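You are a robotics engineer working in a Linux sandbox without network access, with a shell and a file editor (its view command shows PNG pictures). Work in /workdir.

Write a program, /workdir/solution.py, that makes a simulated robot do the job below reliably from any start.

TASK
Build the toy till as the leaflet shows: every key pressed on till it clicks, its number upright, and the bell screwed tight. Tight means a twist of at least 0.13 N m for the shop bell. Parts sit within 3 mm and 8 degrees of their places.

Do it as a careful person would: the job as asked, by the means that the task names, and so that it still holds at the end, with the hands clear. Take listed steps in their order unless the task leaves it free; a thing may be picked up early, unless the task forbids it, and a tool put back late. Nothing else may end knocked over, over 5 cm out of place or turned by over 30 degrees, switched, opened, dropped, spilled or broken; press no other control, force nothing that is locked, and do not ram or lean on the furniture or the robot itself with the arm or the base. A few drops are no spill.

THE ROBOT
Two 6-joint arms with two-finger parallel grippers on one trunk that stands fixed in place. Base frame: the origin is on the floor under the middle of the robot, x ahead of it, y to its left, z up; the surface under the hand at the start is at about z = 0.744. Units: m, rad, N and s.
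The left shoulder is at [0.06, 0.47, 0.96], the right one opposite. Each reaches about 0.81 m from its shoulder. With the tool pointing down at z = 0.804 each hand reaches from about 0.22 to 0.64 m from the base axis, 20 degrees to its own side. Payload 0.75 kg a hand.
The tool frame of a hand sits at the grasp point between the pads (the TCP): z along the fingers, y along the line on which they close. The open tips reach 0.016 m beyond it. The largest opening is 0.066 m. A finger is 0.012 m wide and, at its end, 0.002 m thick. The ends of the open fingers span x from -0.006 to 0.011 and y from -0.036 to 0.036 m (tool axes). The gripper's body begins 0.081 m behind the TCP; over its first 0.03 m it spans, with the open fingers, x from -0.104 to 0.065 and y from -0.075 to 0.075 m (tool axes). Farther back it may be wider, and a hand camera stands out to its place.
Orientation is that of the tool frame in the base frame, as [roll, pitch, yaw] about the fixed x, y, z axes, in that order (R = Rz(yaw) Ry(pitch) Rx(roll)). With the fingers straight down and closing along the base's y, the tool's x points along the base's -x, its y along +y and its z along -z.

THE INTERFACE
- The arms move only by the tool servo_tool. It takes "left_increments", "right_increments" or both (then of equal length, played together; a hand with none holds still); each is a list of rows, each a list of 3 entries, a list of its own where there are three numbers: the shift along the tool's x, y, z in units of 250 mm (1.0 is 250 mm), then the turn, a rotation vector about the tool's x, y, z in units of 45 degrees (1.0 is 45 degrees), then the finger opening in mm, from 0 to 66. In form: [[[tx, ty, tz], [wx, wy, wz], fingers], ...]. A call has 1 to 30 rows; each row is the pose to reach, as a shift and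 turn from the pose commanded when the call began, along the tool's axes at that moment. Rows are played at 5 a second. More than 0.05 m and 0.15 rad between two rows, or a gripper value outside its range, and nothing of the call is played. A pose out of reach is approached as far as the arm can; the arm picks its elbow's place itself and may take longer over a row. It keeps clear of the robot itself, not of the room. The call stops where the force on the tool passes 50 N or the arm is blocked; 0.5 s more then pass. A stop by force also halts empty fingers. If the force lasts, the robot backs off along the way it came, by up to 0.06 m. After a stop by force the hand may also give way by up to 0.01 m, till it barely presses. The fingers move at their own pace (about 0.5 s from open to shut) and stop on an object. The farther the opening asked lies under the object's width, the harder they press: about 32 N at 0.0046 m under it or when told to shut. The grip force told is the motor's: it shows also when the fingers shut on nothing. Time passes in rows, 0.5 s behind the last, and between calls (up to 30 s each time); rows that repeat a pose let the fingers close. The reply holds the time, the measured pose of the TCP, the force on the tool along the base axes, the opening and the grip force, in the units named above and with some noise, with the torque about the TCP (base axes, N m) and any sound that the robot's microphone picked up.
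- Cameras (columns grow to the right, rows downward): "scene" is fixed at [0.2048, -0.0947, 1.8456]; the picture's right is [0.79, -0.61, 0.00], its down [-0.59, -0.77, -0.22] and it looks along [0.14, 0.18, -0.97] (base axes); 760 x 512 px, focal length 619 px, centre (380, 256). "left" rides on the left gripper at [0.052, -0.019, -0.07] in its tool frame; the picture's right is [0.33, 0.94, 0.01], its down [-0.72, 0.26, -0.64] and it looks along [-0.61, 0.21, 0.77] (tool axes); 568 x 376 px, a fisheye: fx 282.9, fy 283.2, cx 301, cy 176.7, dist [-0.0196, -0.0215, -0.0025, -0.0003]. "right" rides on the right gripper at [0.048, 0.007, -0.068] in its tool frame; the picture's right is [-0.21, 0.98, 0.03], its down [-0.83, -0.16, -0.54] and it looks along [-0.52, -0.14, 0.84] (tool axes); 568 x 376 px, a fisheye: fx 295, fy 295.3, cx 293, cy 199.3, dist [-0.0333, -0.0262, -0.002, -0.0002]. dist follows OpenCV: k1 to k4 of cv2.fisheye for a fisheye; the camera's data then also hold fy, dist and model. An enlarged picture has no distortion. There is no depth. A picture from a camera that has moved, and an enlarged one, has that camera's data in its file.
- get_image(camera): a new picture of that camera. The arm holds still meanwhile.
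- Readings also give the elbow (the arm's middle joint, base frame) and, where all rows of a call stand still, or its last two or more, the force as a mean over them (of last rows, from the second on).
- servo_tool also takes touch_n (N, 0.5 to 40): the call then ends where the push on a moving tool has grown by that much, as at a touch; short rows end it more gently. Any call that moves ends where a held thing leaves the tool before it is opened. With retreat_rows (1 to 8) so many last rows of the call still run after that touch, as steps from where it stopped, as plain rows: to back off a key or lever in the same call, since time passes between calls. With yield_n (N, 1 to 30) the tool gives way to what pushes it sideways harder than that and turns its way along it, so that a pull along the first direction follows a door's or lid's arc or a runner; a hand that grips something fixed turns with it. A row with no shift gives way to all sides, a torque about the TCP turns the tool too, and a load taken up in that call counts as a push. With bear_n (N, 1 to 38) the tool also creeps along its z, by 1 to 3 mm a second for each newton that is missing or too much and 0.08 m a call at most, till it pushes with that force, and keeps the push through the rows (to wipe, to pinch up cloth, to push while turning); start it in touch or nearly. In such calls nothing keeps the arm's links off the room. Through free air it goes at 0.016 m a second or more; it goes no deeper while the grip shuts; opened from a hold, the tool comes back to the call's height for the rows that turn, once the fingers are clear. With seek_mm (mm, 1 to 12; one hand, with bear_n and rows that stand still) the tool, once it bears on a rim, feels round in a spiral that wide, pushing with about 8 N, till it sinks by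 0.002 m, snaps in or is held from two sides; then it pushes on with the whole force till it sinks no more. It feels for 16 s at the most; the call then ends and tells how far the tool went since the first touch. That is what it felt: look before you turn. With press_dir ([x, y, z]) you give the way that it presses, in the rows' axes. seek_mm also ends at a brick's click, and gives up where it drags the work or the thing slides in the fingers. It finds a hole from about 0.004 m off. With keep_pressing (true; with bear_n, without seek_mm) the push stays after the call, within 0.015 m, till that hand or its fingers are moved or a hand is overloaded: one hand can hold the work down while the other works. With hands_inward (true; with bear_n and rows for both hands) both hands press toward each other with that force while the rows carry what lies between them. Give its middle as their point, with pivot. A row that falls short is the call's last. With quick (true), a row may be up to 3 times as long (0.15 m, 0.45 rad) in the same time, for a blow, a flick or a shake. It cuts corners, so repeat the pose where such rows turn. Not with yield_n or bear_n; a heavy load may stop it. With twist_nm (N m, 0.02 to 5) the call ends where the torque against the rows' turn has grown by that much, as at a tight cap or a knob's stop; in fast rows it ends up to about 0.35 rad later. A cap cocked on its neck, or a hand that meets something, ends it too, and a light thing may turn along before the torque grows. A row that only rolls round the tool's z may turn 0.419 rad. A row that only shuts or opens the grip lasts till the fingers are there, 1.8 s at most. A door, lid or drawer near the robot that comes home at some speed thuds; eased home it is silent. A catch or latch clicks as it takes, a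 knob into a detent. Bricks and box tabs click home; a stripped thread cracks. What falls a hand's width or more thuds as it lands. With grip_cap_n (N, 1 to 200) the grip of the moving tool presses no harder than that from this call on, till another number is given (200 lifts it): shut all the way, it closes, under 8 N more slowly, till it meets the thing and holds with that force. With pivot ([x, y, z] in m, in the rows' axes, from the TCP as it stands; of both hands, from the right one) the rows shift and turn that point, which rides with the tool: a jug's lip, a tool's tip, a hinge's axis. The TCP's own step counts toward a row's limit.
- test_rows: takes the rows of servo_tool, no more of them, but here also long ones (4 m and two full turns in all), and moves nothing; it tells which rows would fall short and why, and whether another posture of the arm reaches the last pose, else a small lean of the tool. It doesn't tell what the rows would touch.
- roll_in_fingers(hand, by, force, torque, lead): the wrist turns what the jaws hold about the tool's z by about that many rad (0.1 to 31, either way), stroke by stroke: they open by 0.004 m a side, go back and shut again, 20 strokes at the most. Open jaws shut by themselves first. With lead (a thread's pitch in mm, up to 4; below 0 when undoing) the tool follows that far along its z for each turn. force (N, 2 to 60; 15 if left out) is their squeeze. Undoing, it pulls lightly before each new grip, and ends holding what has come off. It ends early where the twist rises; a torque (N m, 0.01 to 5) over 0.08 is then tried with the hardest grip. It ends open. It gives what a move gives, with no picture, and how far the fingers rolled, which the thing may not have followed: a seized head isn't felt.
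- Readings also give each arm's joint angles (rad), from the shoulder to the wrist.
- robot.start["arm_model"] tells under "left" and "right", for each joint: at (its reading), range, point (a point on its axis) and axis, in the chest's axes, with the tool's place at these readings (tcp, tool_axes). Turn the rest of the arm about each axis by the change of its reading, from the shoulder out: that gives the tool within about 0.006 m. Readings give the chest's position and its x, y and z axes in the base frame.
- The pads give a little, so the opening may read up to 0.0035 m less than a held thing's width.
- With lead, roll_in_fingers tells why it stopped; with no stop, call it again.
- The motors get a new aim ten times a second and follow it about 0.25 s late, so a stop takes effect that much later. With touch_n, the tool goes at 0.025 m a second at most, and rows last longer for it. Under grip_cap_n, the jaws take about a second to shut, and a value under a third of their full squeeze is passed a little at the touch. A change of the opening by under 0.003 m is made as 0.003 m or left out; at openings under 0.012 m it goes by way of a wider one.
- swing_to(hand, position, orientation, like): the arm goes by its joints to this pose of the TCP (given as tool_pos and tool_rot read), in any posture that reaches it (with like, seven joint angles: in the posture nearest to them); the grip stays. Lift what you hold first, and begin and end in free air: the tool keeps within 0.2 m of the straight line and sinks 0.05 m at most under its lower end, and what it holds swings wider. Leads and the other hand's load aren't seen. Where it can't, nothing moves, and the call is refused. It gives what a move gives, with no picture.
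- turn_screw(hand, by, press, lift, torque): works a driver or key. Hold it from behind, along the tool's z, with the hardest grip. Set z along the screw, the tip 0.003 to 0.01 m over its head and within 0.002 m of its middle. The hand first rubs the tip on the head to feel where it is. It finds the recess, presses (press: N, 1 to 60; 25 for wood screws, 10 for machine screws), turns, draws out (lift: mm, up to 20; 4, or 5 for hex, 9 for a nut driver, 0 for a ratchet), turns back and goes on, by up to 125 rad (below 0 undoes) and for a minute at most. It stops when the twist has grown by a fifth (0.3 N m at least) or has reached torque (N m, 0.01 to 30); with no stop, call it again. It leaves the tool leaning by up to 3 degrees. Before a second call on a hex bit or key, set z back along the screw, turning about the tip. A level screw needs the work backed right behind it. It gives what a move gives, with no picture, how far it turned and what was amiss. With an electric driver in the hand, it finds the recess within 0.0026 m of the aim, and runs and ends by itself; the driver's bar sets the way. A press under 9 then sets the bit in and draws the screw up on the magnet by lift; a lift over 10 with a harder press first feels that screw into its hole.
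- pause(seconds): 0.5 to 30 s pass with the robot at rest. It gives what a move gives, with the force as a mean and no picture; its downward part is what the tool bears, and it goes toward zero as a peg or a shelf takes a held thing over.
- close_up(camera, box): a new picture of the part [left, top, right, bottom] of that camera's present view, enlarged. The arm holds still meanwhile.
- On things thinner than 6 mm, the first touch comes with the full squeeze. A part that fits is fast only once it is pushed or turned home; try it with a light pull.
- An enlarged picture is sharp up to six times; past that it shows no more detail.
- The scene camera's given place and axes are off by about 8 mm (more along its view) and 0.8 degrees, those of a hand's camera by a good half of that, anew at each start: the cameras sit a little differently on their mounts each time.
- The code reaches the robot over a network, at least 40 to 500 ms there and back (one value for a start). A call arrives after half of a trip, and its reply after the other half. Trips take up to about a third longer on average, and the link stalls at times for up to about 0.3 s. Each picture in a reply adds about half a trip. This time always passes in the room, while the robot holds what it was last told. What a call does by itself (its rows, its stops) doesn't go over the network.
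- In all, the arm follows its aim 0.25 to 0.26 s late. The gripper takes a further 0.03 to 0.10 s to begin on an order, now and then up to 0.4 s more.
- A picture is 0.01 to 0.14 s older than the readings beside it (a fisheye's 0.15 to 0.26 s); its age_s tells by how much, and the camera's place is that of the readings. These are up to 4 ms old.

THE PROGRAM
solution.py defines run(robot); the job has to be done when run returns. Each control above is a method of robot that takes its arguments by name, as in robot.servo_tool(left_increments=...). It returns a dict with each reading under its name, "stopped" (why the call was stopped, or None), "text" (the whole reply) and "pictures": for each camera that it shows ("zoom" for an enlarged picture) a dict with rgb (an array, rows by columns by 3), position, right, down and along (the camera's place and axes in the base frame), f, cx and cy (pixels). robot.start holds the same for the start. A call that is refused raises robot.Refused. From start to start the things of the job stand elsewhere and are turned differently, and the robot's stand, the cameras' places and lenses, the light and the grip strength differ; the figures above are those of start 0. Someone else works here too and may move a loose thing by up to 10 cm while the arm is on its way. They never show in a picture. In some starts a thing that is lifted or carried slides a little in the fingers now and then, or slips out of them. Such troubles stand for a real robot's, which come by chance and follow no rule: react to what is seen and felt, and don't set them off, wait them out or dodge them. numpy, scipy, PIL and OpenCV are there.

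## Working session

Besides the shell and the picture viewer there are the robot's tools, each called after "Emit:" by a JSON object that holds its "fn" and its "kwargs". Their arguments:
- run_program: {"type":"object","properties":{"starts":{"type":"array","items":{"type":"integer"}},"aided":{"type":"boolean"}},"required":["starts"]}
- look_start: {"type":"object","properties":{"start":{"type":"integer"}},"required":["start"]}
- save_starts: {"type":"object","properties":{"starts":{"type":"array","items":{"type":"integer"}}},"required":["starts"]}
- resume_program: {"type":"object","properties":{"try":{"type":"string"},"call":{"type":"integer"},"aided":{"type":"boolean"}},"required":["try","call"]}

Start 0 reads:
t: 0.0
left_tool_pos: [0.4028, 0.3395, 1.011]
left_tool_rot: [3.134, -0.019, 3.14]
left_contact_force: [0.0, 1.0, 0.1]
left_wrist_torque: [-0.03, -0.01, 0.04]
left_finger_gap: 0.0659
left_grip_force: 0.1
left_joint angles: [0.363, 0.051, 0.0, 1.674, 0.0, 1.44, 0.36]
left_elbow: [0.13, 0.4429, 1.2571]
right_tool_pos: [0.3369, -0.1036, 0.9746]
right_tool_rot: [-3.122, -0.01, -3.135]
right_contact_force: [0.2, 0.9, -0.6]
right_wrist_torque: [-0.03, 0.02, 0.0]
right_finger_gap: 0.0659
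right_grip_force: 0.0
right_joint angles: [0.925, 0.379, 0.0, 1.333, -0.002, 1.45, 0.918]
right_elbow: [0.16, -0.337, 1.2171]
chest position: [0.0001, 0.0001, 0.96]
chest axes: [[1.0, 0.0002, 0.0], [-0.0002, 1.0, 0.0], [0.0, 0.0, 1.0]]
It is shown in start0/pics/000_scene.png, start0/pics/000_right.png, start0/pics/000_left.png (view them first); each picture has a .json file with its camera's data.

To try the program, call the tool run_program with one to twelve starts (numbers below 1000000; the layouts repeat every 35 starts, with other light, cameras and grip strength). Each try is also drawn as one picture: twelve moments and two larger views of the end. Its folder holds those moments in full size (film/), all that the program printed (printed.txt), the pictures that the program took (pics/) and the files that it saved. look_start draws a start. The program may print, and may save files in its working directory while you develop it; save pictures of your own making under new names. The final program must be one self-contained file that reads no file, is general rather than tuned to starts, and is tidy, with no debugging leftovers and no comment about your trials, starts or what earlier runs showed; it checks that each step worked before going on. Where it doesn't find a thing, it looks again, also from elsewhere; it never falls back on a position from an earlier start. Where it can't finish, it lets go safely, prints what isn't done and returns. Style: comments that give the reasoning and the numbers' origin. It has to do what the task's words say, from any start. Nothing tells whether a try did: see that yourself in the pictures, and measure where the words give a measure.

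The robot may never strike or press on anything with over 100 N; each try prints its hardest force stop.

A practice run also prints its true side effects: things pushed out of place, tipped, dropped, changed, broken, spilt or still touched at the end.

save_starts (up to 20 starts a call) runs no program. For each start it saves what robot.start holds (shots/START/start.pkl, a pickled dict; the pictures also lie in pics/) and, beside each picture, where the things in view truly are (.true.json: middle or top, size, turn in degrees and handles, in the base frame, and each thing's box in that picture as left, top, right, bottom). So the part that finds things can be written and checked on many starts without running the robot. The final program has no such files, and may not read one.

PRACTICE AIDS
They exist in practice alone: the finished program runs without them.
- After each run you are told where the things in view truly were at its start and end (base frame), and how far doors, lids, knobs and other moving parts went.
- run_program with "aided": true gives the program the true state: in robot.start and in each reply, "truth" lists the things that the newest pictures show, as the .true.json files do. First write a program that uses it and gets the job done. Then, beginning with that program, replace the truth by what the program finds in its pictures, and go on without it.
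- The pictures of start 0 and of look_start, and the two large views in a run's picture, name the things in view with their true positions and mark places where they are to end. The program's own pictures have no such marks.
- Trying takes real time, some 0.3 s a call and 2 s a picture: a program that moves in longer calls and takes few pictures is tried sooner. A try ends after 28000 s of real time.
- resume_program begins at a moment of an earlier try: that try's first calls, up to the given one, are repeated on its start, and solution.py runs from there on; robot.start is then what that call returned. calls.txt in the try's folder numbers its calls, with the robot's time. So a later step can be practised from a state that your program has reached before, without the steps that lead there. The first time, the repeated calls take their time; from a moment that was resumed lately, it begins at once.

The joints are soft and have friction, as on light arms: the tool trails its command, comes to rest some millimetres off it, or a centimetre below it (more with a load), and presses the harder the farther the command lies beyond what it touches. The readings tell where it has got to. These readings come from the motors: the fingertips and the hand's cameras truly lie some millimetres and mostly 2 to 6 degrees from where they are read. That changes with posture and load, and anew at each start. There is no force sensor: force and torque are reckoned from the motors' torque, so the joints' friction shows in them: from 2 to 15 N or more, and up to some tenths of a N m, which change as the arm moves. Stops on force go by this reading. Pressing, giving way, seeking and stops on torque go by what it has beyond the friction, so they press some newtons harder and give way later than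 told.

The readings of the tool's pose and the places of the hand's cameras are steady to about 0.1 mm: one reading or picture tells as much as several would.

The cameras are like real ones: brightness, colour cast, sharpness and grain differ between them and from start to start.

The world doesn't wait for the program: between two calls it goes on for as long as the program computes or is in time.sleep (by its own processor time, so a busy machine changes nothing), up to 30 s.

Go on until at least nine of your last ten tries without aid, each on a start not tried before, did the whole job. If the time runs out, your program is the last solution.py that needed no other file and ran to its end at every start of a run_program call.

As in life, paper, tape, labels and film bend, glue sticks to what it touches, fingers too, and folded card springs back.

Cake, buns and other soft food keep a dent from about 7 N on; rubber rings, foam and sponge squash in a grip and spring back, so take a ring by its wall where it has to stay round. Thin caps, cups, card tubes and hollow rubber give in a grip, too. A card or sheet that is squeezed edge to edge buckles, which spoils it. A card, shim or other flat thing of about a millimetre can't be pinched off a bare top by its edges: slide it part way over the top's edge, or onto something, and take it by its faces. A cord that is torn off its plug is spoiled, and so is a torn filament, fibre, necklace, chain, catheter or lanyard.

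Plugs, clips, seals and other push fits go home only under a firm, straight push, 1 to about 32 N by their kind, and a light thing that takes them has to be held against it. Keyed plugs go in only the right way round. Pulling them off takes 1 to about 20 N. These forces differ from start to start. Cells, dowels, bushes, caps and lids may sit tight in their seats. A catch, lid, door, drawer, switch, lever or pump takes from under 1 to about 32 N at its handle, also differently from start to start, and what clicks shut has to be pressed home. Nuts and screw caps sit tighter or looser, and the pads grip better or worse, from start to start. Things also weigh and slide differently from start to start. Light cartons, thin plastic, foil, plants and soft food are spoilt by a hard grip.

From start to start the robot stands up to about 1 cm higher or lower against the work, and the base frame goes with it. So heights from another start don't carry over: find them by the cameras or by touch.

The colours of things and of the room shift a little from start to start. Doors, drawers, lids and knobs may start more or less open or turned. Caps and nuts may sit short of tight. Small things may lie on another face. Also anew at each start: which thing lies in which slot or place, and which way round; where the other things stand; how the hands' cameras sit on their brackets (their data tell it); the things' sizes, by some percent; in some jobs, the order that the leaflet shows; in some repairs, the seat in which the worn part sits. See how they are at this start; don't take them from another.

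```bash
cd /workdir; ls -laR . | head -50; for f in start0/pics/*.json; do echo $f; cat $f; echo; done; nproc; free -g; python3 -c "import cv2, scipy, numpy; print(cv2.__version__, scipy.__version__, numpy.__version__)"
```

```text
.:
total 16
drwxr-xr-x  4 agent agent 4096 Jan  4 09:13 .
drwxr-xr-x 22 root  root  4096 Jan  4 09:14 ..
drwxr-xr-x  2 agent agent 4096 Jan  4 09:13 pics
drwxr-xr-x  3 agent agent 4096 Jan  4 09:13 start0

./pics:
total 8
drwxr-xr-x 2 agent agent 4096 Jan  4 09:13 .
drwxr-xr-x 4 agent agent 4096 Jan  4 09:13 ..

./start0:
total 12
drwxr-xr-x 3 agent agent 4096 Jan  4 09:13 .
drwxr-xr-x 4 agent agent 4096 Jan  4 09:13 ..
drwxr-xr-x 2 agent agent 4096 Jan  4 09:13 pics

./start0/pics:
total 1332
drwxr-xr-x 2 agent agent   4096 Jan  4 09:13 .
drwxr-xr-x 3 agent agent   4096 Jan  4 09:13 ..
-rw-r--r-- 1 agent agent    276 Jan  1  1970 000_left.json
-rw-r--r-- 1 agent agent 286921 Jan  1  1970 000_left.png
-rw-r--r-- 1 agent agent    277 Jan  1  1970 000_right.json
-rw-r--r-- 1 agent agent 341424 Jan  1  1970 000_right.png
-rw-r--r-- 1 agent agent    198 Jan  1  1970 000_scene.json
-rw-r--r-- 1 agent agent 704636 Jan  1  1970 000_scene.png
start0/pics/000_left.json
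{"position": [0.3524, 0.3197, 1.0807], "right": [-0.3301, 0.944, 0.0074], "down": [0.7356, 0.2523, 0.6286], "along": [0.5915, 0.2129, -0.7776], "f": 282.9, "cx": 301.0, "cy": 176.7, "fy": 283.2, "dist": [-0.0196, -0.0215, -0.0025, -0.0003], "model": "fisheye", "age_s": 0.191}
start0/pics/000_right.json
{"position": [0.29, -0.0952, 1.0431], "right": [0.1999, 0.9786, -0.0504], "down": [0.8336, -0.1428, 0.5334], "along": [0.5148, -0.1486, -0.8443], "f": 295.0, "cx": 293.0, "cy": 199.3, "fy": 295.3, "dist": [-0.0333, -0.0262, -0.002, -0.0002], "model": "fisheye", "age_s": 0.248}
start0/pics/000_scene.json
{"position": [0.2048, -0.0947, 1.8456], "right": [0.7927, -0.6096, 0.0], "down": [-0.5941, -0.7726, -0.224], "along": [0.1365, 0.1775, -0.9746], "f": 619.1, "cx": 380.0, "cy": 256.0, "age_s": 0.107}
2
               total        used        free      shared  buff/cache   available
Mem:               3           0           3           0           0           3
Swap:              0           0           0
4.12.0 1.16.1 2.3.5
```

View /workdir/start0/pics/000_scene.png

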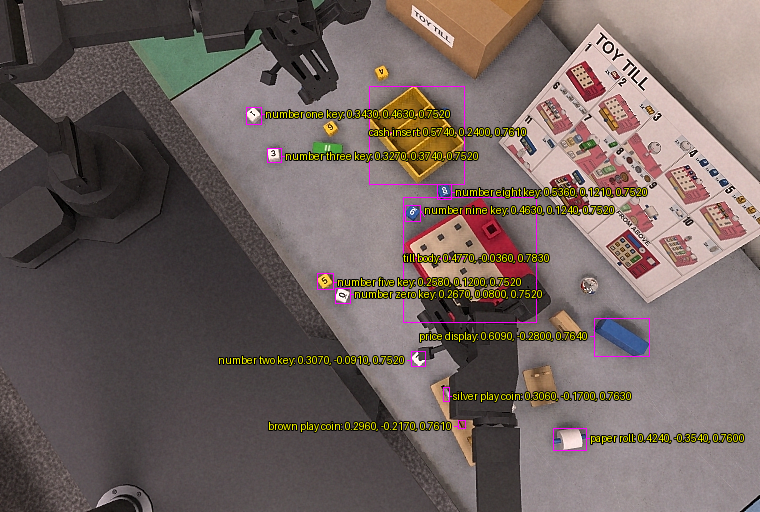

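View /workdir/start0/pics/000_right.png

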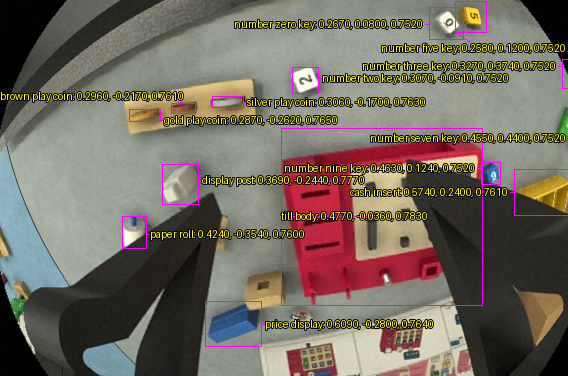

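View /workdir/start0/pics/000_left.png

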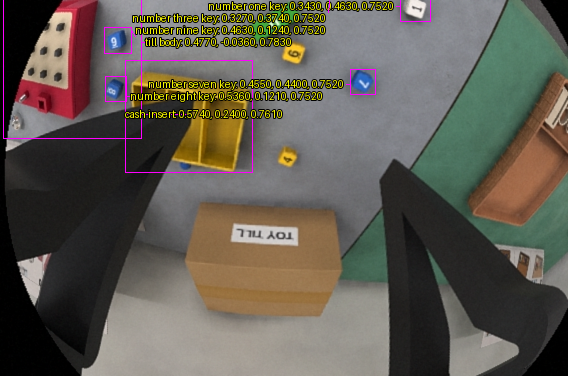

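Emit:
{"fn": "save_starts", "kwargs": {"starts": [0,1,2,3,4,5,6,7,8,9,10,11,12,13,14,15,16,17,18,19]}}

```text
shots/0: start.pkl, pics/000_scene.true.json, pics/000_right.true.json, pics/000_left.true.json
shots/1: start.pkl, pics/000_scene.true.json, pics/000_right.true.json, pics/000_left.true.json
shots/2: start.pkl, pics/000_scene.true.json, pics/000_right.true.json, pics/000_left.true.json
shots/3: start.pkl, pics/000_scene.true.json, pics/000_right.true.json, pics/000_left.true.json
shots/4: start.pkl, pics/000_scene.true.json, pics/000_right.true.json, pics/000_left.true.json
shots/5: start.pkl, pics/000_scene.true.json, pics/000_right.true.json, pics/000_left.true.json
shots/6: start.pkl, pics/000_scene.true.json, pics/000_right.true.json, pics/000_left.true.json
shots/7: start.pkl, pics/000_scene.true.json, pics/000_right.true.json, pics/000_left.true.json
shots/8: start.pkl, pics/000_scene.true.json, pics/000_right.true.json, pics/000_left.true.json
shots/9: start.pkl, pics/000_scene.true.json, pics/000_right.true.json, pics/000_left.true.json
shots/10: start.pkl, pics/000_scene.true.json, pics/000_right.true.json, pics/000_left.true.json
shots/11: start.pkl, pics/000_scene.true.json, pics/000_right.true.json, pics/000_left.true.json
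shots/12: start.pkl, pics/000_scene.true.json, pics/000_right.true.json, pics/000_left.true.json
shots/13: start.pkl, pics/000_scene.true.json, pics/000_right.true.json, pics/000_left.true.json
shots/14: start.pkl, pics/000_scene.true.json, pics/000_right.true.json, pics/000_left.true.json
shots/15: start.pkl, pics/000_scene.true.json, pics/000_right.true.json, pics/000_left.true.json
shots/16: start.pkl, pics/000_scene.true.json, pics/000_right.true.json, pics/000_left.true.json
shots/17: start.pkl, pics/000_scene.true.json, pics/000_right.true.json, pics/000_left.true.json
shots/18: start.pkl, pics/000_scene.true.json, pics/000_right.true.json, pics/000_left.true.json
shots/19: start.pkl, pics/000_scene.true.json, pics/000_right.true.json, pics/000_left.true.json
```

```bash
cd /workdir; ls -la shots/0 shots/0/pics; cat shots/0/pics/000_scene.true.json; echo; python3 -c "
import pickle
d=pickle.load(open('shots/0/start.pkl','rb'))
for k,v in d.items():
    if k=='pictures':
        for c,p in v.items(): print(c,{a:(b if a!='rgb' else b.shape) for a,b in p.items()})
    else: print(k,v)
"
```

```text
shots/0:
total 2412
drwxr-xr-x  3 agent agent    4096 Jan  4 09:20 .
drwxr-xr-x 22 agent agent    4096 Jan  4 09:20 ..
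drwxr-xr-x  2 agent agent    4096 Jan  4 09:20 pics
-rw-r--r--  1 agent agent 2453649 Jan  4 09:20 start.pkl

shots/0/pics:
total 1328
drwxr-xr-x 2 agent agent   4096 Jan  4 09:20 .
drwxr-xr-x 3 agent agent   4096 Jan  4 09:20 ..
-rw-r--r-- 1 agent agent    276 Jan  1  1970 000_left.json
-rw-r--r-- 1 agent agent 291713 Jan  1  1970 000_left.png
-rw-r--r-- 1 agent agent   2562 Jan  1  1970 000_left.true.json
-rw-r--r-- 1 agent agent    277 Jan  1  1970 000_right.json
-rw-r--r-- 1 agent agent 329976 Jan  1  1970 000_right.png
-rw-r--r-- 1 agent agent   2764 Jan  1  1970 000_right.true.json
-rw-r--r-- 1 agent agent    198 Jan  1  1970 000_scene.json
-rw-r--r-- 1 agent agent 700229 Jan  1  1970 000_scene.png
-rw-r--r-- 1 agent agent   2745 Jan  1  1970 000_scene.true.json
{"time_s": 0.0, "things": [{"name": "till body", "centre": [0.477, -0.036, 0.783], "size": [0.219, 0.163, 0.078], "yaw": -96.0, "tilt": 0, "foot_top_z": [0.745, 0.822], "box": [403, 197, 536, 322]}, {"name": "cash insert", "centre": [0.574, 0.24, 0.761], "size": [0.149, 0.133, 0.034], "yaw": 91.0, "tilt": 0, "foot_top_z": [0.744, 0.778], "box": [369, 86, 464, 184]}, {"name": "display post", "centre": [0.369, -0.244, 0.777], "size": [0.022, 0.022, 0.066], "yaw": -176.0, "tilt": 0, "foot_top_z": [0.744, 0.81]}, {"name": "price display", "centre": [0.609, -0.28, 0.764], "size": [0.084, 0.024, 0.04], "yaw": 108.0, "tilt": 0, "foot_top_z": [0.744, 0.784], "box": [594, 318, 649, 356]}, {"name": "paper roll", "centre": [0.424, -0.354, 0.76], "size": [0.056, 0.031, 0.031], "yaw": -29.0, "tilt": 0, "foot_top_z": [0.744, 0.776], "box": [553, 428, 586, 450]}, {"name": "gold play coin", "centre": [0.287, -0.262, 0.765], "size": [0.034, 0.005, 0.034], "yaw": 78.0, "tilt": 0, "foot_top_z": [0.748, 0.782]}, {"name": "silver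 play coin", "centre": [0.306, -0.17, 0.763], "size": [0.03, 0.005, 0.03], "yaw": 78.0, "tilt": 0, "foot_top_z": [0.748, 0.778], "box": [443, 387, 449, 401]}, {"name": "brown play coin", "centre": [0.296, -0.217, 0.761], "size": [0.026, 0.005, 0.026], "yaw": 78.0, "tilt": 0, "foot_top_z": [0.748, 0.774], "box": [458, 420, 465, 428]}, {"name": "number five key", "centre": [0.258, 0.12, 0.752], "size": [0.021, 0.021, 0.015], "yaw": -4.0, "tilt": 0, "foot_top_z": [0.745, 0.759], "box": [317, 273, 333, 289]}, {"name": "number seven key", "centre": [0.455, 0.44, 0.752], "size": [0.021, 0.021, 0.015], "yaw": -7.0, "tilt": 0, "foot_top_z": [0.745, 0.759]}, {"name": "number two key", "centre": [0.307, -0.091, 0.752], "size": [0.021, 0.021, 0.015], "yaw": -172.0, "tilt": 0, "foot_top_z": [0.745, 0.759], "box": [411, 351, 425, 366]}, {"name": "number nine key", "centre": [0.463, 0.124, 0.752], "size": [0.021, 0.021, 0.015], "yaw": 106.0, "tilt": 0, "foot_top_z": [0.745, 0.759], "box": [405, 205, 420, 221]}, {"name": "number one key", "centre": [0.343, 0.463, 0.752], "size": [0.021, 0.021, 0.015], "yaw": -174.0, "tilt": 0, "foot_top_z": [0.745, 0.759], "box": [246, 107, 261, 124]}, {"name": "number zero key", "centre": [0.267, 0.08, 0.752], "size": [0.021, 0.021, 0.015], "yaw": 30.0, "tilt": 0, "foot_top_z": [0.745, 0.759], "box": [335, 288, 350, 303]}, {"name": "number eight key", "centre": [0.536, 0.121, 0.752], "size": [0.021, 0.021, 0.015], "yaw": -18.0, "tilt": 0, "foot_top_z": [0.745, 0.759], "box": [437, 184, 451, 199]}, {"name": "number three key", "centre": [0.327, 0.374, 0.752], "size": [0.021, 0.021, 0.015], "yaw": -28.0, "tilt": 0, "foot_top_z": [0.745, 0.759], "box": [267, 148, 281, 162]}]}
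stopped None
text t: 0.0
left_tool_pos: [0.4028, 0.3395, 1.011]
left_tool_rot: [3.134, -0.019, 3.14]
left_contact_force: [0.0, 1.0, 0.1]
left_wrist_torque: [-0.03, -0.01, 0.04]
left_finger_gap: 0.0659
left_grip_force: 0.1
left_joint angles: [0.363, 0.051, 0.0, 1.674, 0.0, 1.44, 0.36]
left_elbow: [0.13, 0.4429, 1.2571]
right_tool_pos: [0.3369, -0.1036, 0.9746]
right_tool_rot: [-3.122, -0.01, -3.135]
right_contact_force: [0.2, 0.9, -0.6]
right_wrist_torque: [-0.03, 0.02, 0.0]
right_finger_gap: 0.0659
right_grip_force: 0.0
right_joint angles: [0.925, 0.379, 0.0, 1.333, -0.002, 1.45, 0.918]
right_elbow: [0.16, -0.337, 1.2171]
chest position: [0.0001, 0.0001, 0.96]
chest axes: [[1.0, 0.0002, 0.0], [-0.0002, 1.0, 0.0], [0.0, 0.0, 1.0]]
t 0.0
left_tool_pos [0.4028, 0.3395, 1.011]
left_tool_rot [3.134, -0.019, 3.14]
left_contact_force [0.0, 1.0, 0.1]
left_wrist_torque [-0.03, -0.01, 0.04]
left_finger_gap 0.0659
left_grip_force 0.1
left_joint angles [0.363, 0.051, 0.0, 1.674, 0.0, 1.44, 0.36]
left_elbow [0.13, 0.4429, 1.2571]
right_tool_pos [0.3369, -0.1036, 0.9746]
right_tool_rot [-3.122, -0.01, -3.135]
right_contact_force [0.2, 0.9, -0.6]
right_wrist_torque [-0.03, 0.02, 0.0]
right_finger_gap 0.0659
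right_grip_force 0.0
right_joint angles [0.925, 0.379, 0.0, 1.333, -0.002, 1.45, 0.918]
right_elbow [0.16, -0.337, 1.2171]
chest position [0.0001, 0.0001, 0.96]
chest axes [[1.0, 0.0002, 0.0], [-0.0002, 1.0, 0.0], [0.0, 0.0, 1.0]]
scene {'position': array([ 0.2048, -0.0947,  1.8456]), 'right': array([ 0.7927, -0.6096,  0.    ]), 'down': array([-0.5941, -0.7726, -0.224 ]), 'along': array([ 0.1365,  0.1775, -0.9746]), 'f': 619.1, 'cx': 380.0, 'cy': 256.0, 'age_s': 0.107, 'rgb': (512, 760, 3)}
right {'position': array([ 0.29  , -0.0952,  1.0431]), 'right': array([ 0.1999,  0.9786, -0.0504]), 'down': array([ 0.8336, -0.1428,  0.5334]), 'along': array([ 0.5148, -0.1486, -0.8443]), 'f': 295.0, 'cx': 293.0, 'cy': 199.3, 'fy': 295.3, 'dist': array([-0.0333, -0.0262, -0.002 , -0.0002]), 'model': 'fisheye', 'age_s': 0.248, 'rgb': (376, 568, 3)}
left {'position': array([0.3524, 0.3197, 1.0807]), 'right': array([-0.3301,  0.944 ,  0.0074]), 'down': array([0.7356, 0.2523, 0.6286]), 'along': array([ 0.5915,  0.2129, -0.7776]), 'f': 282.9, 'cx': 301.0, 'cy': 176.7, 'fy': 283.2, 'dist': array([-0.0196, -0.0215, -0.0025, -0.0003]), 'model': 'fisheye', 'age_s': 0.191, 'rgb': (376, 568, 3)}
arm_model {'left': {'at': [0.36355, 0.05096, 0.0, 1.67325, 0.00052, 1.4392, 0.36006], 'range': [[-3.05433, 3.05433], [-1.81514, 1.22173], [0.0, 0.0], [0.03491, 3.10669], [-3.05433, 3.05433], [-1.8326, 2.19911], [-3.05433, 3.05433]], 'point': [[0.06, 0.47, -0.0481], [0.06, 0.47, 0.0], [0.06, 0.47, 0.0], [0.1298, 0.4434, 0.2966], [0.3146, 0.3732, 0.266], [0.407, 0.338, 0.2508], [0.4048, 0.3388, 0.1461]], 'axis': [[0.0, 0.0, -1.0], [0.3555, 0.9347, 0.0], [0.0, 0.0, 0.0], [0.3555, 0.9347, 0.0], [-0.9237, 0.3514, 0.1527], [0.3555, 0.9347, -0.0005], [0.0204, -0.0073, 0.9998]], 'slides': [False, False, False,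 False, False, False, False], 'tcp': [0.403, 0.3395, 0.0511], 'tool_axes': [[-0.9998, 0.0026, 0.0196], [0.0027, 1.0, 0.0072], [-0.0196, 0.0072, -0.9998]]}, 'right': {'at': [0.92485, 0.37943, 0.0, 1.33308, -0.00227, 1.45072, 0.91822], 'range': [[-3.05433, 3.05433], [-1.81514, 1.22173], [0.0, 0.0], [0.03491, 3.10669], [-3.05433, 3.05433], [-1.8326, 2.19911], [-3.05433, 3.05433]], 'point': [[0.06, -0.47, -0.048], [0.06, -0.47, 0.0], [0.06, -0.47, 0.0], [0.1602, -0.3371, 0.2566], [0.2794, -0.179, 0.2283], [0.339, -0.0999, 0.2142], [0.3378, -0.1019, 0.1095]], 'axis': [[0.0, 0.0, 1.0], [-0.7985, 0.6019, 0.0], [0.0, 0.0, 0.0], [-0.7985, 0.6019, 0.0], [0.5959, 0.7905, -0.1413], [-0.7987, 0.6017, -0.0023], [-0.0112, -0.0187, -0.9998]], 'slides': [False, False, False, False, False, False, False], 'tcp': [0.3368, -0.1037, 0.0145], 'tool_axes': [[-0.9999, -0.0061, 0.0105], [-0.0063, 0.9998, -0.0186], [-0.0104, -0.0187, -0.9998]]}}
```

```bash
cd /workdir; pip list 2>/dev/null; python3 --version; which gcc g++ clang
```

```text
Python 3.13.15which: no gcc in (/usr/local/sbin:/usr/local/bin:/usr/sbin:/usr/bin:/sbin:/bin)
which: no g++ in (/usr/local/sbin:/usr/local/bin:/usr/sbin:/usr/bin:/sbin:/bin)
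which: no clang in (/usr/local/sbin:/usr/local/bin:/usr/sbin:/usr/bin:/sbin:/bin)
```

View /tmp/a.png

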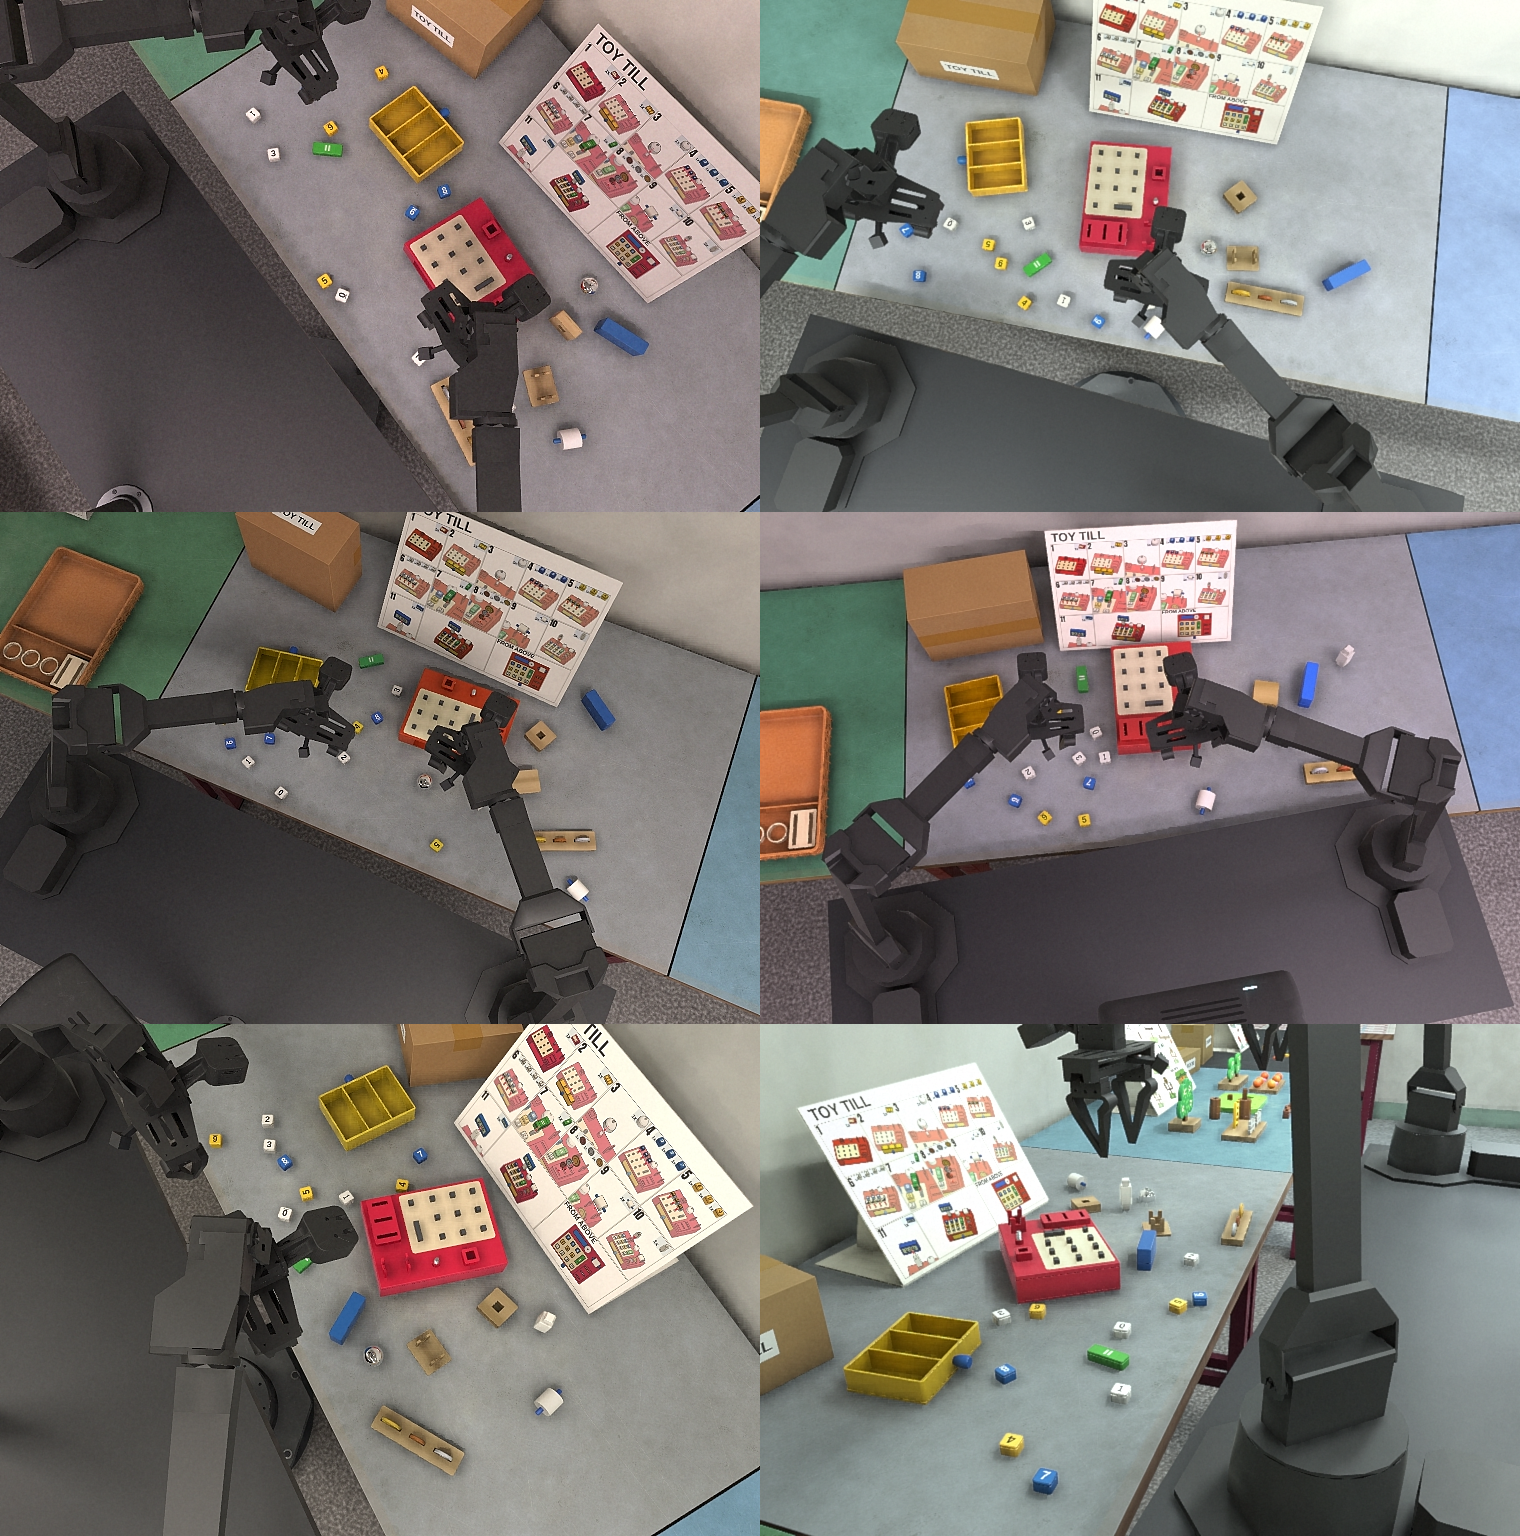

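```bash
cd /workdir; python3 -c "
from PIL import Image
for k,rng in enumerate([range(6,12),range(12,20)]):
  ims=[Image.open(f'shots/{i}/pics/000_scene.png') for i in rng]
  W=Image.new('RGB',(1520,512*((len(ims)+1)//2)))
  for i,m in enumerate(ims): W.paste(m,((i%2)*760,(i//2)*512))
  W.save(f'/tmp/a{k}.png')
"
```

```text
(no output)
```

View /tmp/a0.png

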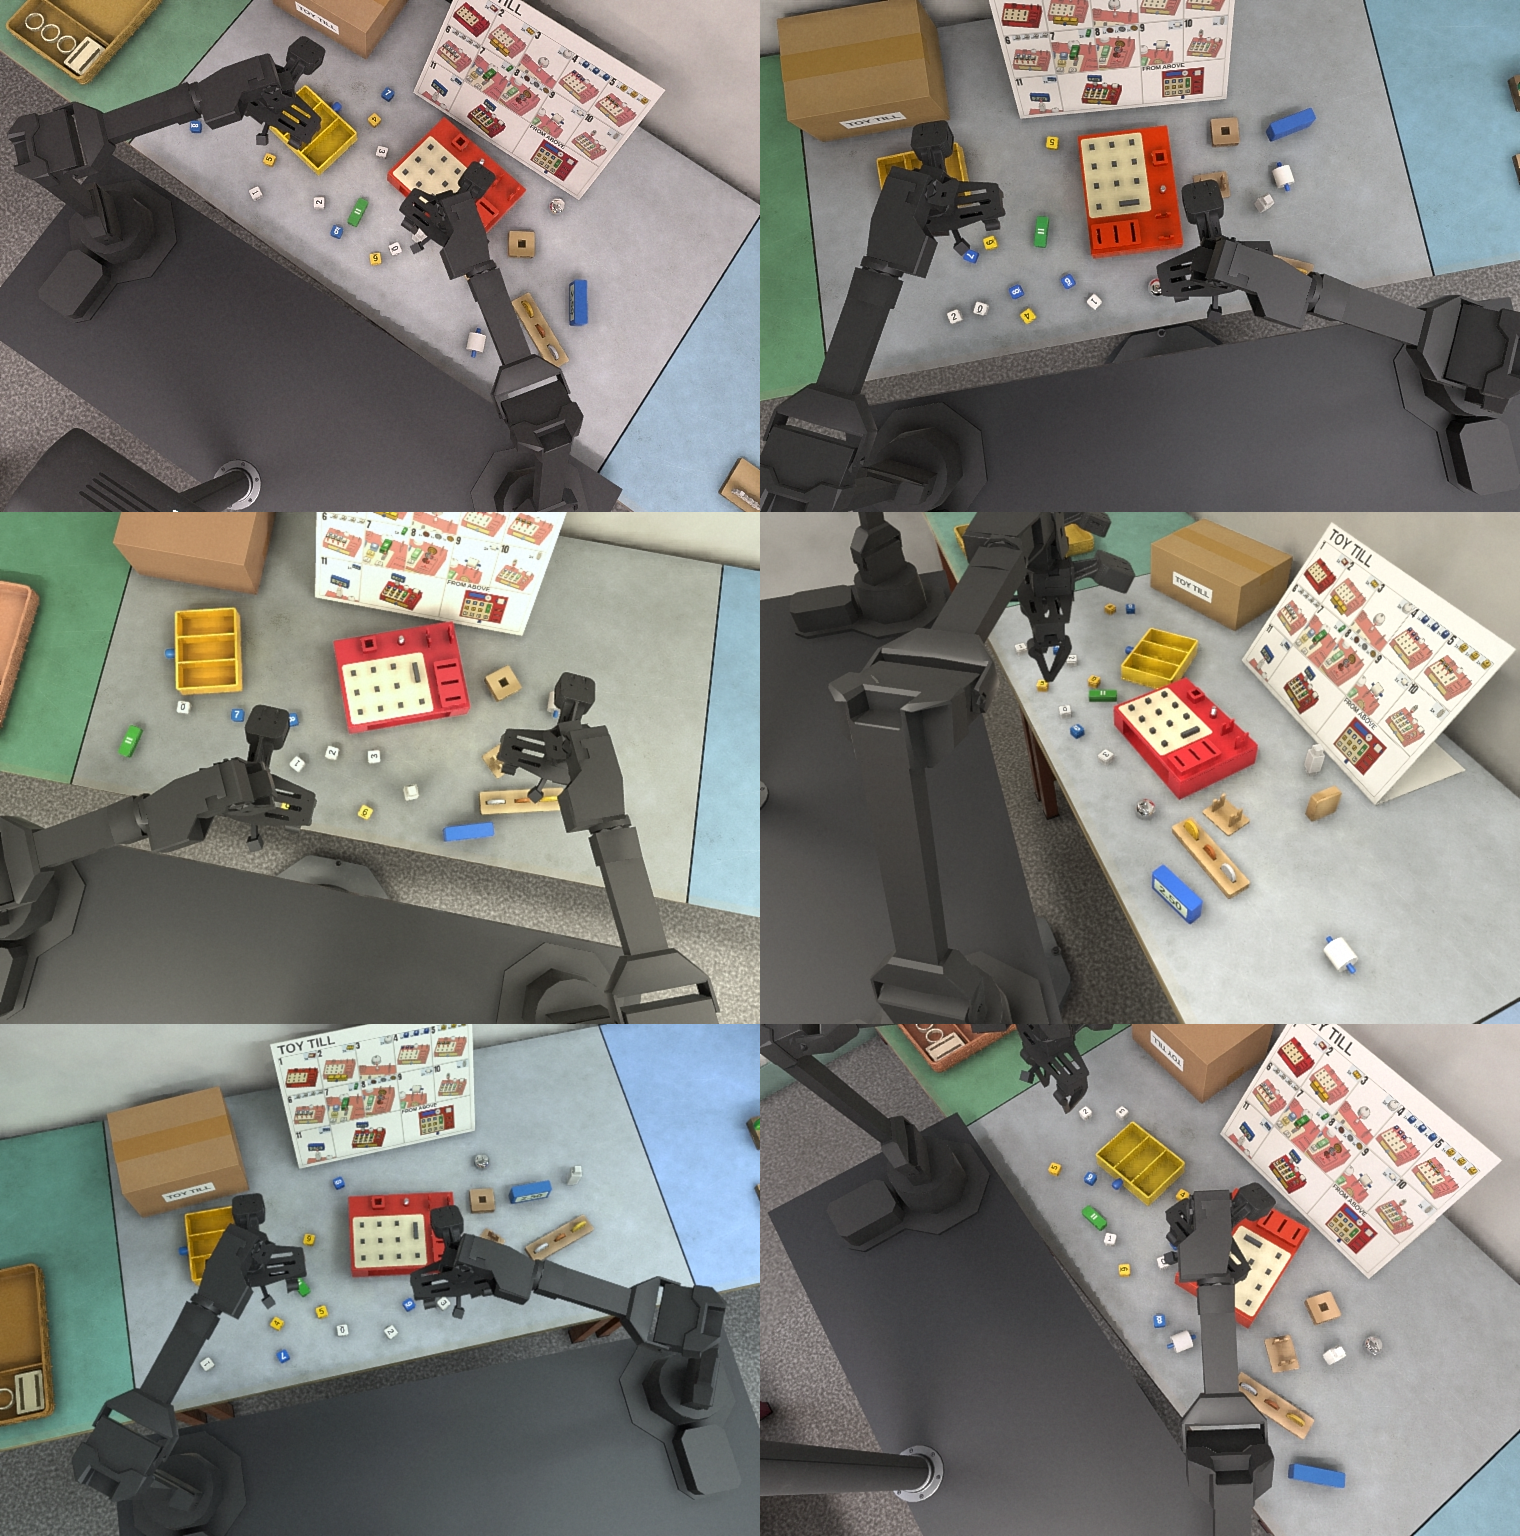

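View /tmp/a1.png

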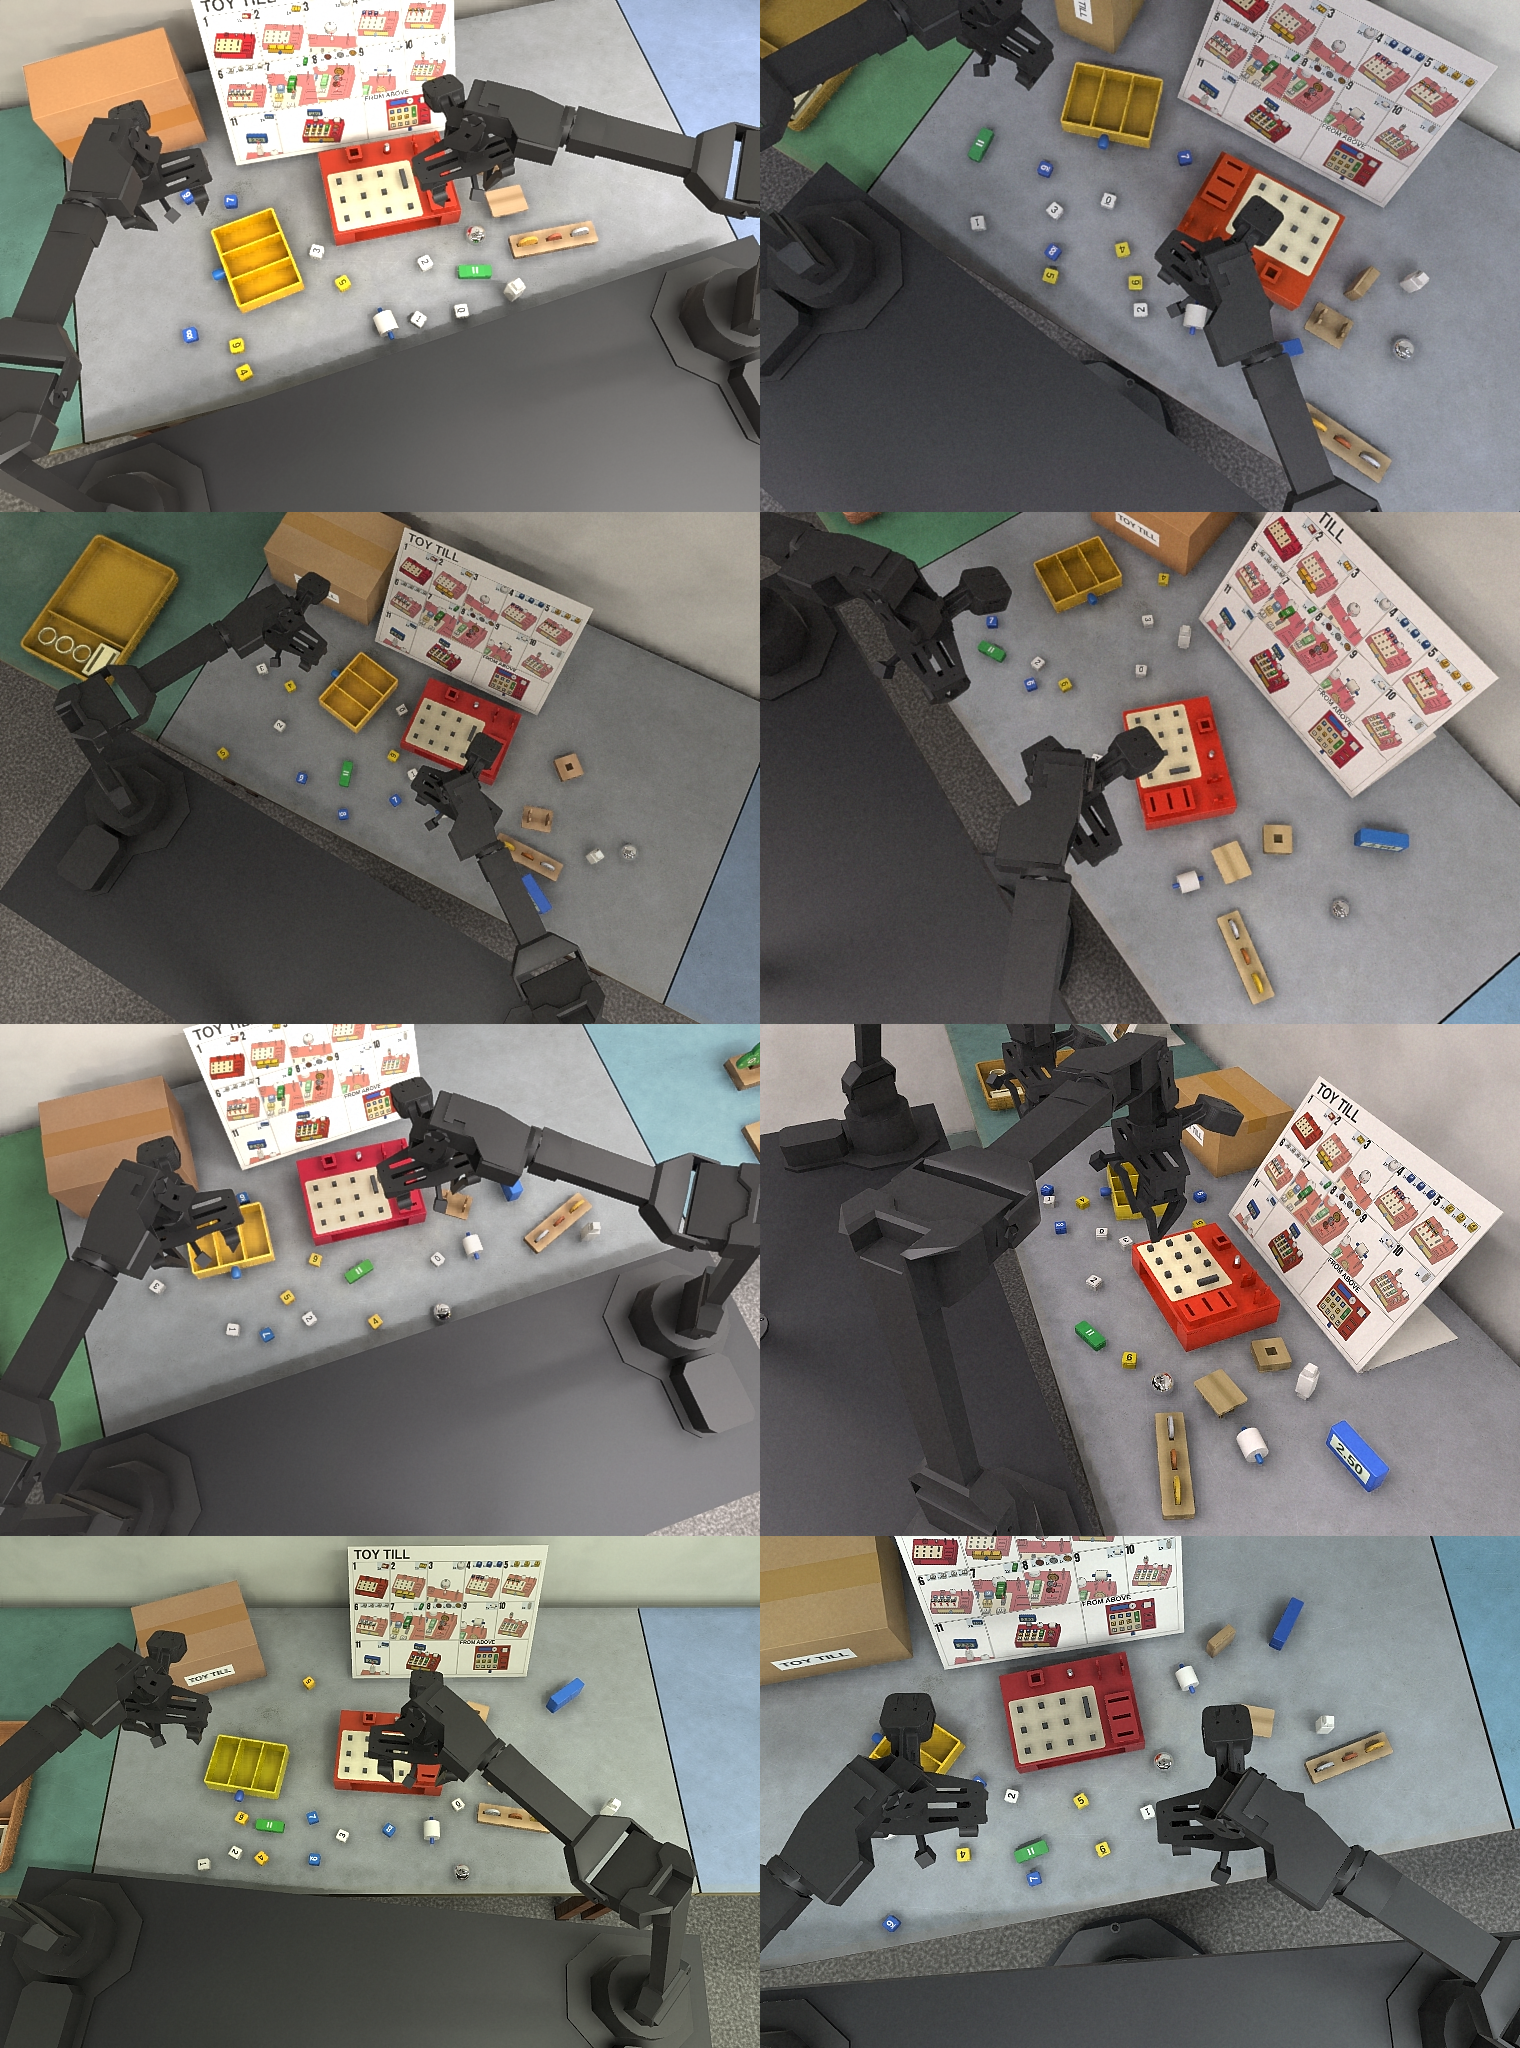

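```bash
cd /workdir; cat > solution.py <<'EOF'
import numpy as np, pickle
def run(robot):
    print(robot.start.keys())
    print(robot.start.get('truth'))
    for box in ([345,5,550,145],[345,20,450,105],[445,20,550,105],[345,95,450,145],[440,95,545,145],[330,165,450,265]):
        r=robot.close_up(camera='scene',box=box)
        print(r['text'])
        print({k:(v if k!='rgb' else v.shape) for k,v in r['pictures']['zoom'].items()})
    r=robot.close_up(camera='right',box=[200,50,400,250])
    print({k:(v if k!='rgb' else v.shape) for k,v in r['pictures']['zoom'].items()})
    print(r.get('truth'))
    r=robot.servo_tool(right_increments=[[[0,0,-0.05],[0,0,0],66]])
    print(r['text']); print(r.keys(), r['pictures'].keys())
    print(r.get('truth'))
EOF
```

```text
(no output)
```

Emit:
{"fn": "run_program", "kwargs": {"starts": [18], "aided": true}}

```text
start 18: the program ran to its end; ended at 3 s after 8 calls; force stops 0; side effects: none; picture: runs/002_start18/film.png
truly, at the start (base frame, m): till body middle [0.509, -0.029, 0.777], turned -88.0 degrees; cash insert middle [0.438, 0.268, 0.755], turned -94.0 degrees; display post middle [0.428, -0.484, 0.771], turned 149.0 degrees; price display middle [0.693, -0.403, 0.758], turned 133.0 degrees; paper roll middle [0.349, -0.129, 0.754], turned 6.0 degrees; gold play coin middle [0.393, -0.344, 0.759], turned 87.0 degrees; silver play coin middle [0.398, -0.249, 0.757], turned 87.0 degrees; brown play coin middle [0.396, -0.297, 0.755], turned 87.0 degrees; number five key middle [0.673, 0.171, 0.745], turned 48.0 degrees; number seven key middle [0.353, 0.115, 0.745], turned -155.0 degrees; number two key middle [0.264, 0.257, 0.745], turned 157.0 degrees; number nine key middle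 [0.266, 0.099, 0.745], turned -179.0 degrees; number one key middle [0.233, 0.316, 0.745], turned -167.0 degrees; number zero key middle [0.412, -0.179, 0.745], turned -52.0 degrees; number eight key middle [0.343, -0.043, 0.745], turned 58.0 degrees; number three key middle [0.32, 0.05, 0.745], turned -18.0 degrees
truly, at the end (base frame, m): till body middle [0.509, -0.029, 0.777], turned -88.0 degrees; cash insert middle [0.438, 0.268, 0.755], turned -94.0 degrees; display post middle [0.428, -0.484, 0.771], turned 149.0 degrees; price display middle [0.693, -0.403, 0.758], turned 133.0 degrees; paper roll middle [0.349, -0.129, 0.754], turned 6.0 degrees; gold play coin middle [0.393, -0.344, 0.759], turned 87.0 degrees; silver play coin middle [0.398, -0.249, 0.757], turned 87.0 degrees; brown play coin middle [0.396, -0.297, 0.755], turned 87.0 degrees; number five key middle [0.673, 0.171, 0.745], turned 48.0 degrees; number seven key middle [0.353, 0.115, 0.745], turned -155.0 degrees; number two key middle [0.264, 0.257, 0.745], turned 157.0 degrees; number nine key middle [0.266, 0.099, 0.745], turned -179.0 degrees; number one key middle [0.233, 0.316, 0.745], turned -167.0 degrees; number zero key middle [0.412, -0.179, 0.745], turned -52.0 degrees; number eight key middle [0.343, -0.043, 0.745], turned 58.0 degrees; number three key middle [0.32, 0.05, 0.745], turned -18.0 degrees
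t_joint angles', 'right_elbow', "right joints allow a turn about the tool's z of", 'chest position', 'chest axes', 'truth', 'pictures']) dict_keys([])
[{'name': 'till body', 'centre': [0.509, -0.029, 0.777], 'size': [0.222, 0.165, 0.079], 'yaw': -88.0, 'tilt': 0, 'foot_top_z': [0.738, 0.817]}, {'name': 'cash insert', 'centre': [0.438, 0.268, 0.755], 'size': [0.151, 0.135, 0.034], 'yaw': -94.0, 'tilt': 0, 'foot_top_z': [0.738, 0.772]}, {'name': 'display post', 'centre': [0.428, -0.484, 0.771], 'size': [0.022, 0.022, 0.067], 'yaw': 149.0, 'tilt': 0, 'foot_top_z': [0.738, 0.804]}, {'name': 'price display', 'centre': [0.693, -0.403, 0.758], 'size': [0.085, 0.024, 0.04], 'yaw': 133.0, 'tilt': 0, 'foot_top_z': [0.738, 0.778]}, {'name': 'paper roll', 'centre': [0.349, -0.129, 0.754], 'size': [0.056, 0.032, 0.032], 'yaw': 6.0, 'tilt': 0, 'foot_top_z': [0.738, 0.77]}, {'name': 'gold play coin', 'centre': [0.393, -0.344, 0.759], 'size': [0.034, 0.005, 0.034], 'yaw': 87.0, 'tilt': 0, 'foot_top_z': [0.742, 0.776]}, {'name': 'silver play coin', 'centre': [0.398, -0.249, 0.757], 'size': [0.03, 0.005, 0.03], 'yaw': 87.0, 'tilt': 0, 'foot_top_z': [0.742, 0.772]}, {'name': 'brown play coin', 'centre': [0.396, -0.297, 0.755], 'size': [0.026, 0.005, 0.026], 'yaw': 87.0, 'tilt': 0, 'foot_top_z': [0.742, 0.768]}, {'name': 'number five key', 'centre': [0.673, 0.171, 0.745], 'size': [0.021, 0.021, 0.015], 'yaw': 48.0, 'tilt': 0, 'foot_top_z': [0.738, 0.753]}, {'name': 'number seven key', 'centre': [0.353, 0.115, 0.745], 'size': [0.021, 0.021, 0.015], 'yaw': -155.0, 'tilt': 0, 'foot_top_z': [0.738, 0.753]}, {'name': 'number two key', 'centre': [0.264, 0.257, 0.745], 'size': [0.021, 0.021, 0.015], 'yaw': 157.0, 'tilt': 0, 'foot_top_z': [0.738, 0.753]}, {'name': 'number nine key', 'centre': [0.266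, 0.099, 0.745], 'size': [0.021, 0.021, 0.015], 'yaw': -179.0, 'tilt': 0, 'foot_top_z': [0.738, 0.753]}, {'name': 'number one key', 'centre': [0.233, 0.316, 0.745], 'size': [0.021, 0.021, 0.015], 'yaw': -167.0, 'tilt': 0, 'foot_top_z': [0.738, 0.753]}, {'name': 'number zero key', 'centre': [0.412, -0.179, 0.745], 'size': [0.021, 0.021, 0.015], 'yaw': -52.0, 'tilt': 0, 'foot_top_z': [0.738, 0.753]}, {'name': 'number eight key', 'centre': [0.343, -0.043, 0.745], 'size': [0.021, 0.021, 0.015], 'yaw': 58.0, 'tilt': 0, 'foot_top_z': [0.738, 0.753]}, {'name': 'number three key', 'centre': [0.32, 0.05, 0.745], 'size': [0.021, 0.021, 0.015], 'yaw': -18.0, 'tilt': 0, 'foot_top_z': [0.738, 0.753]}]
```

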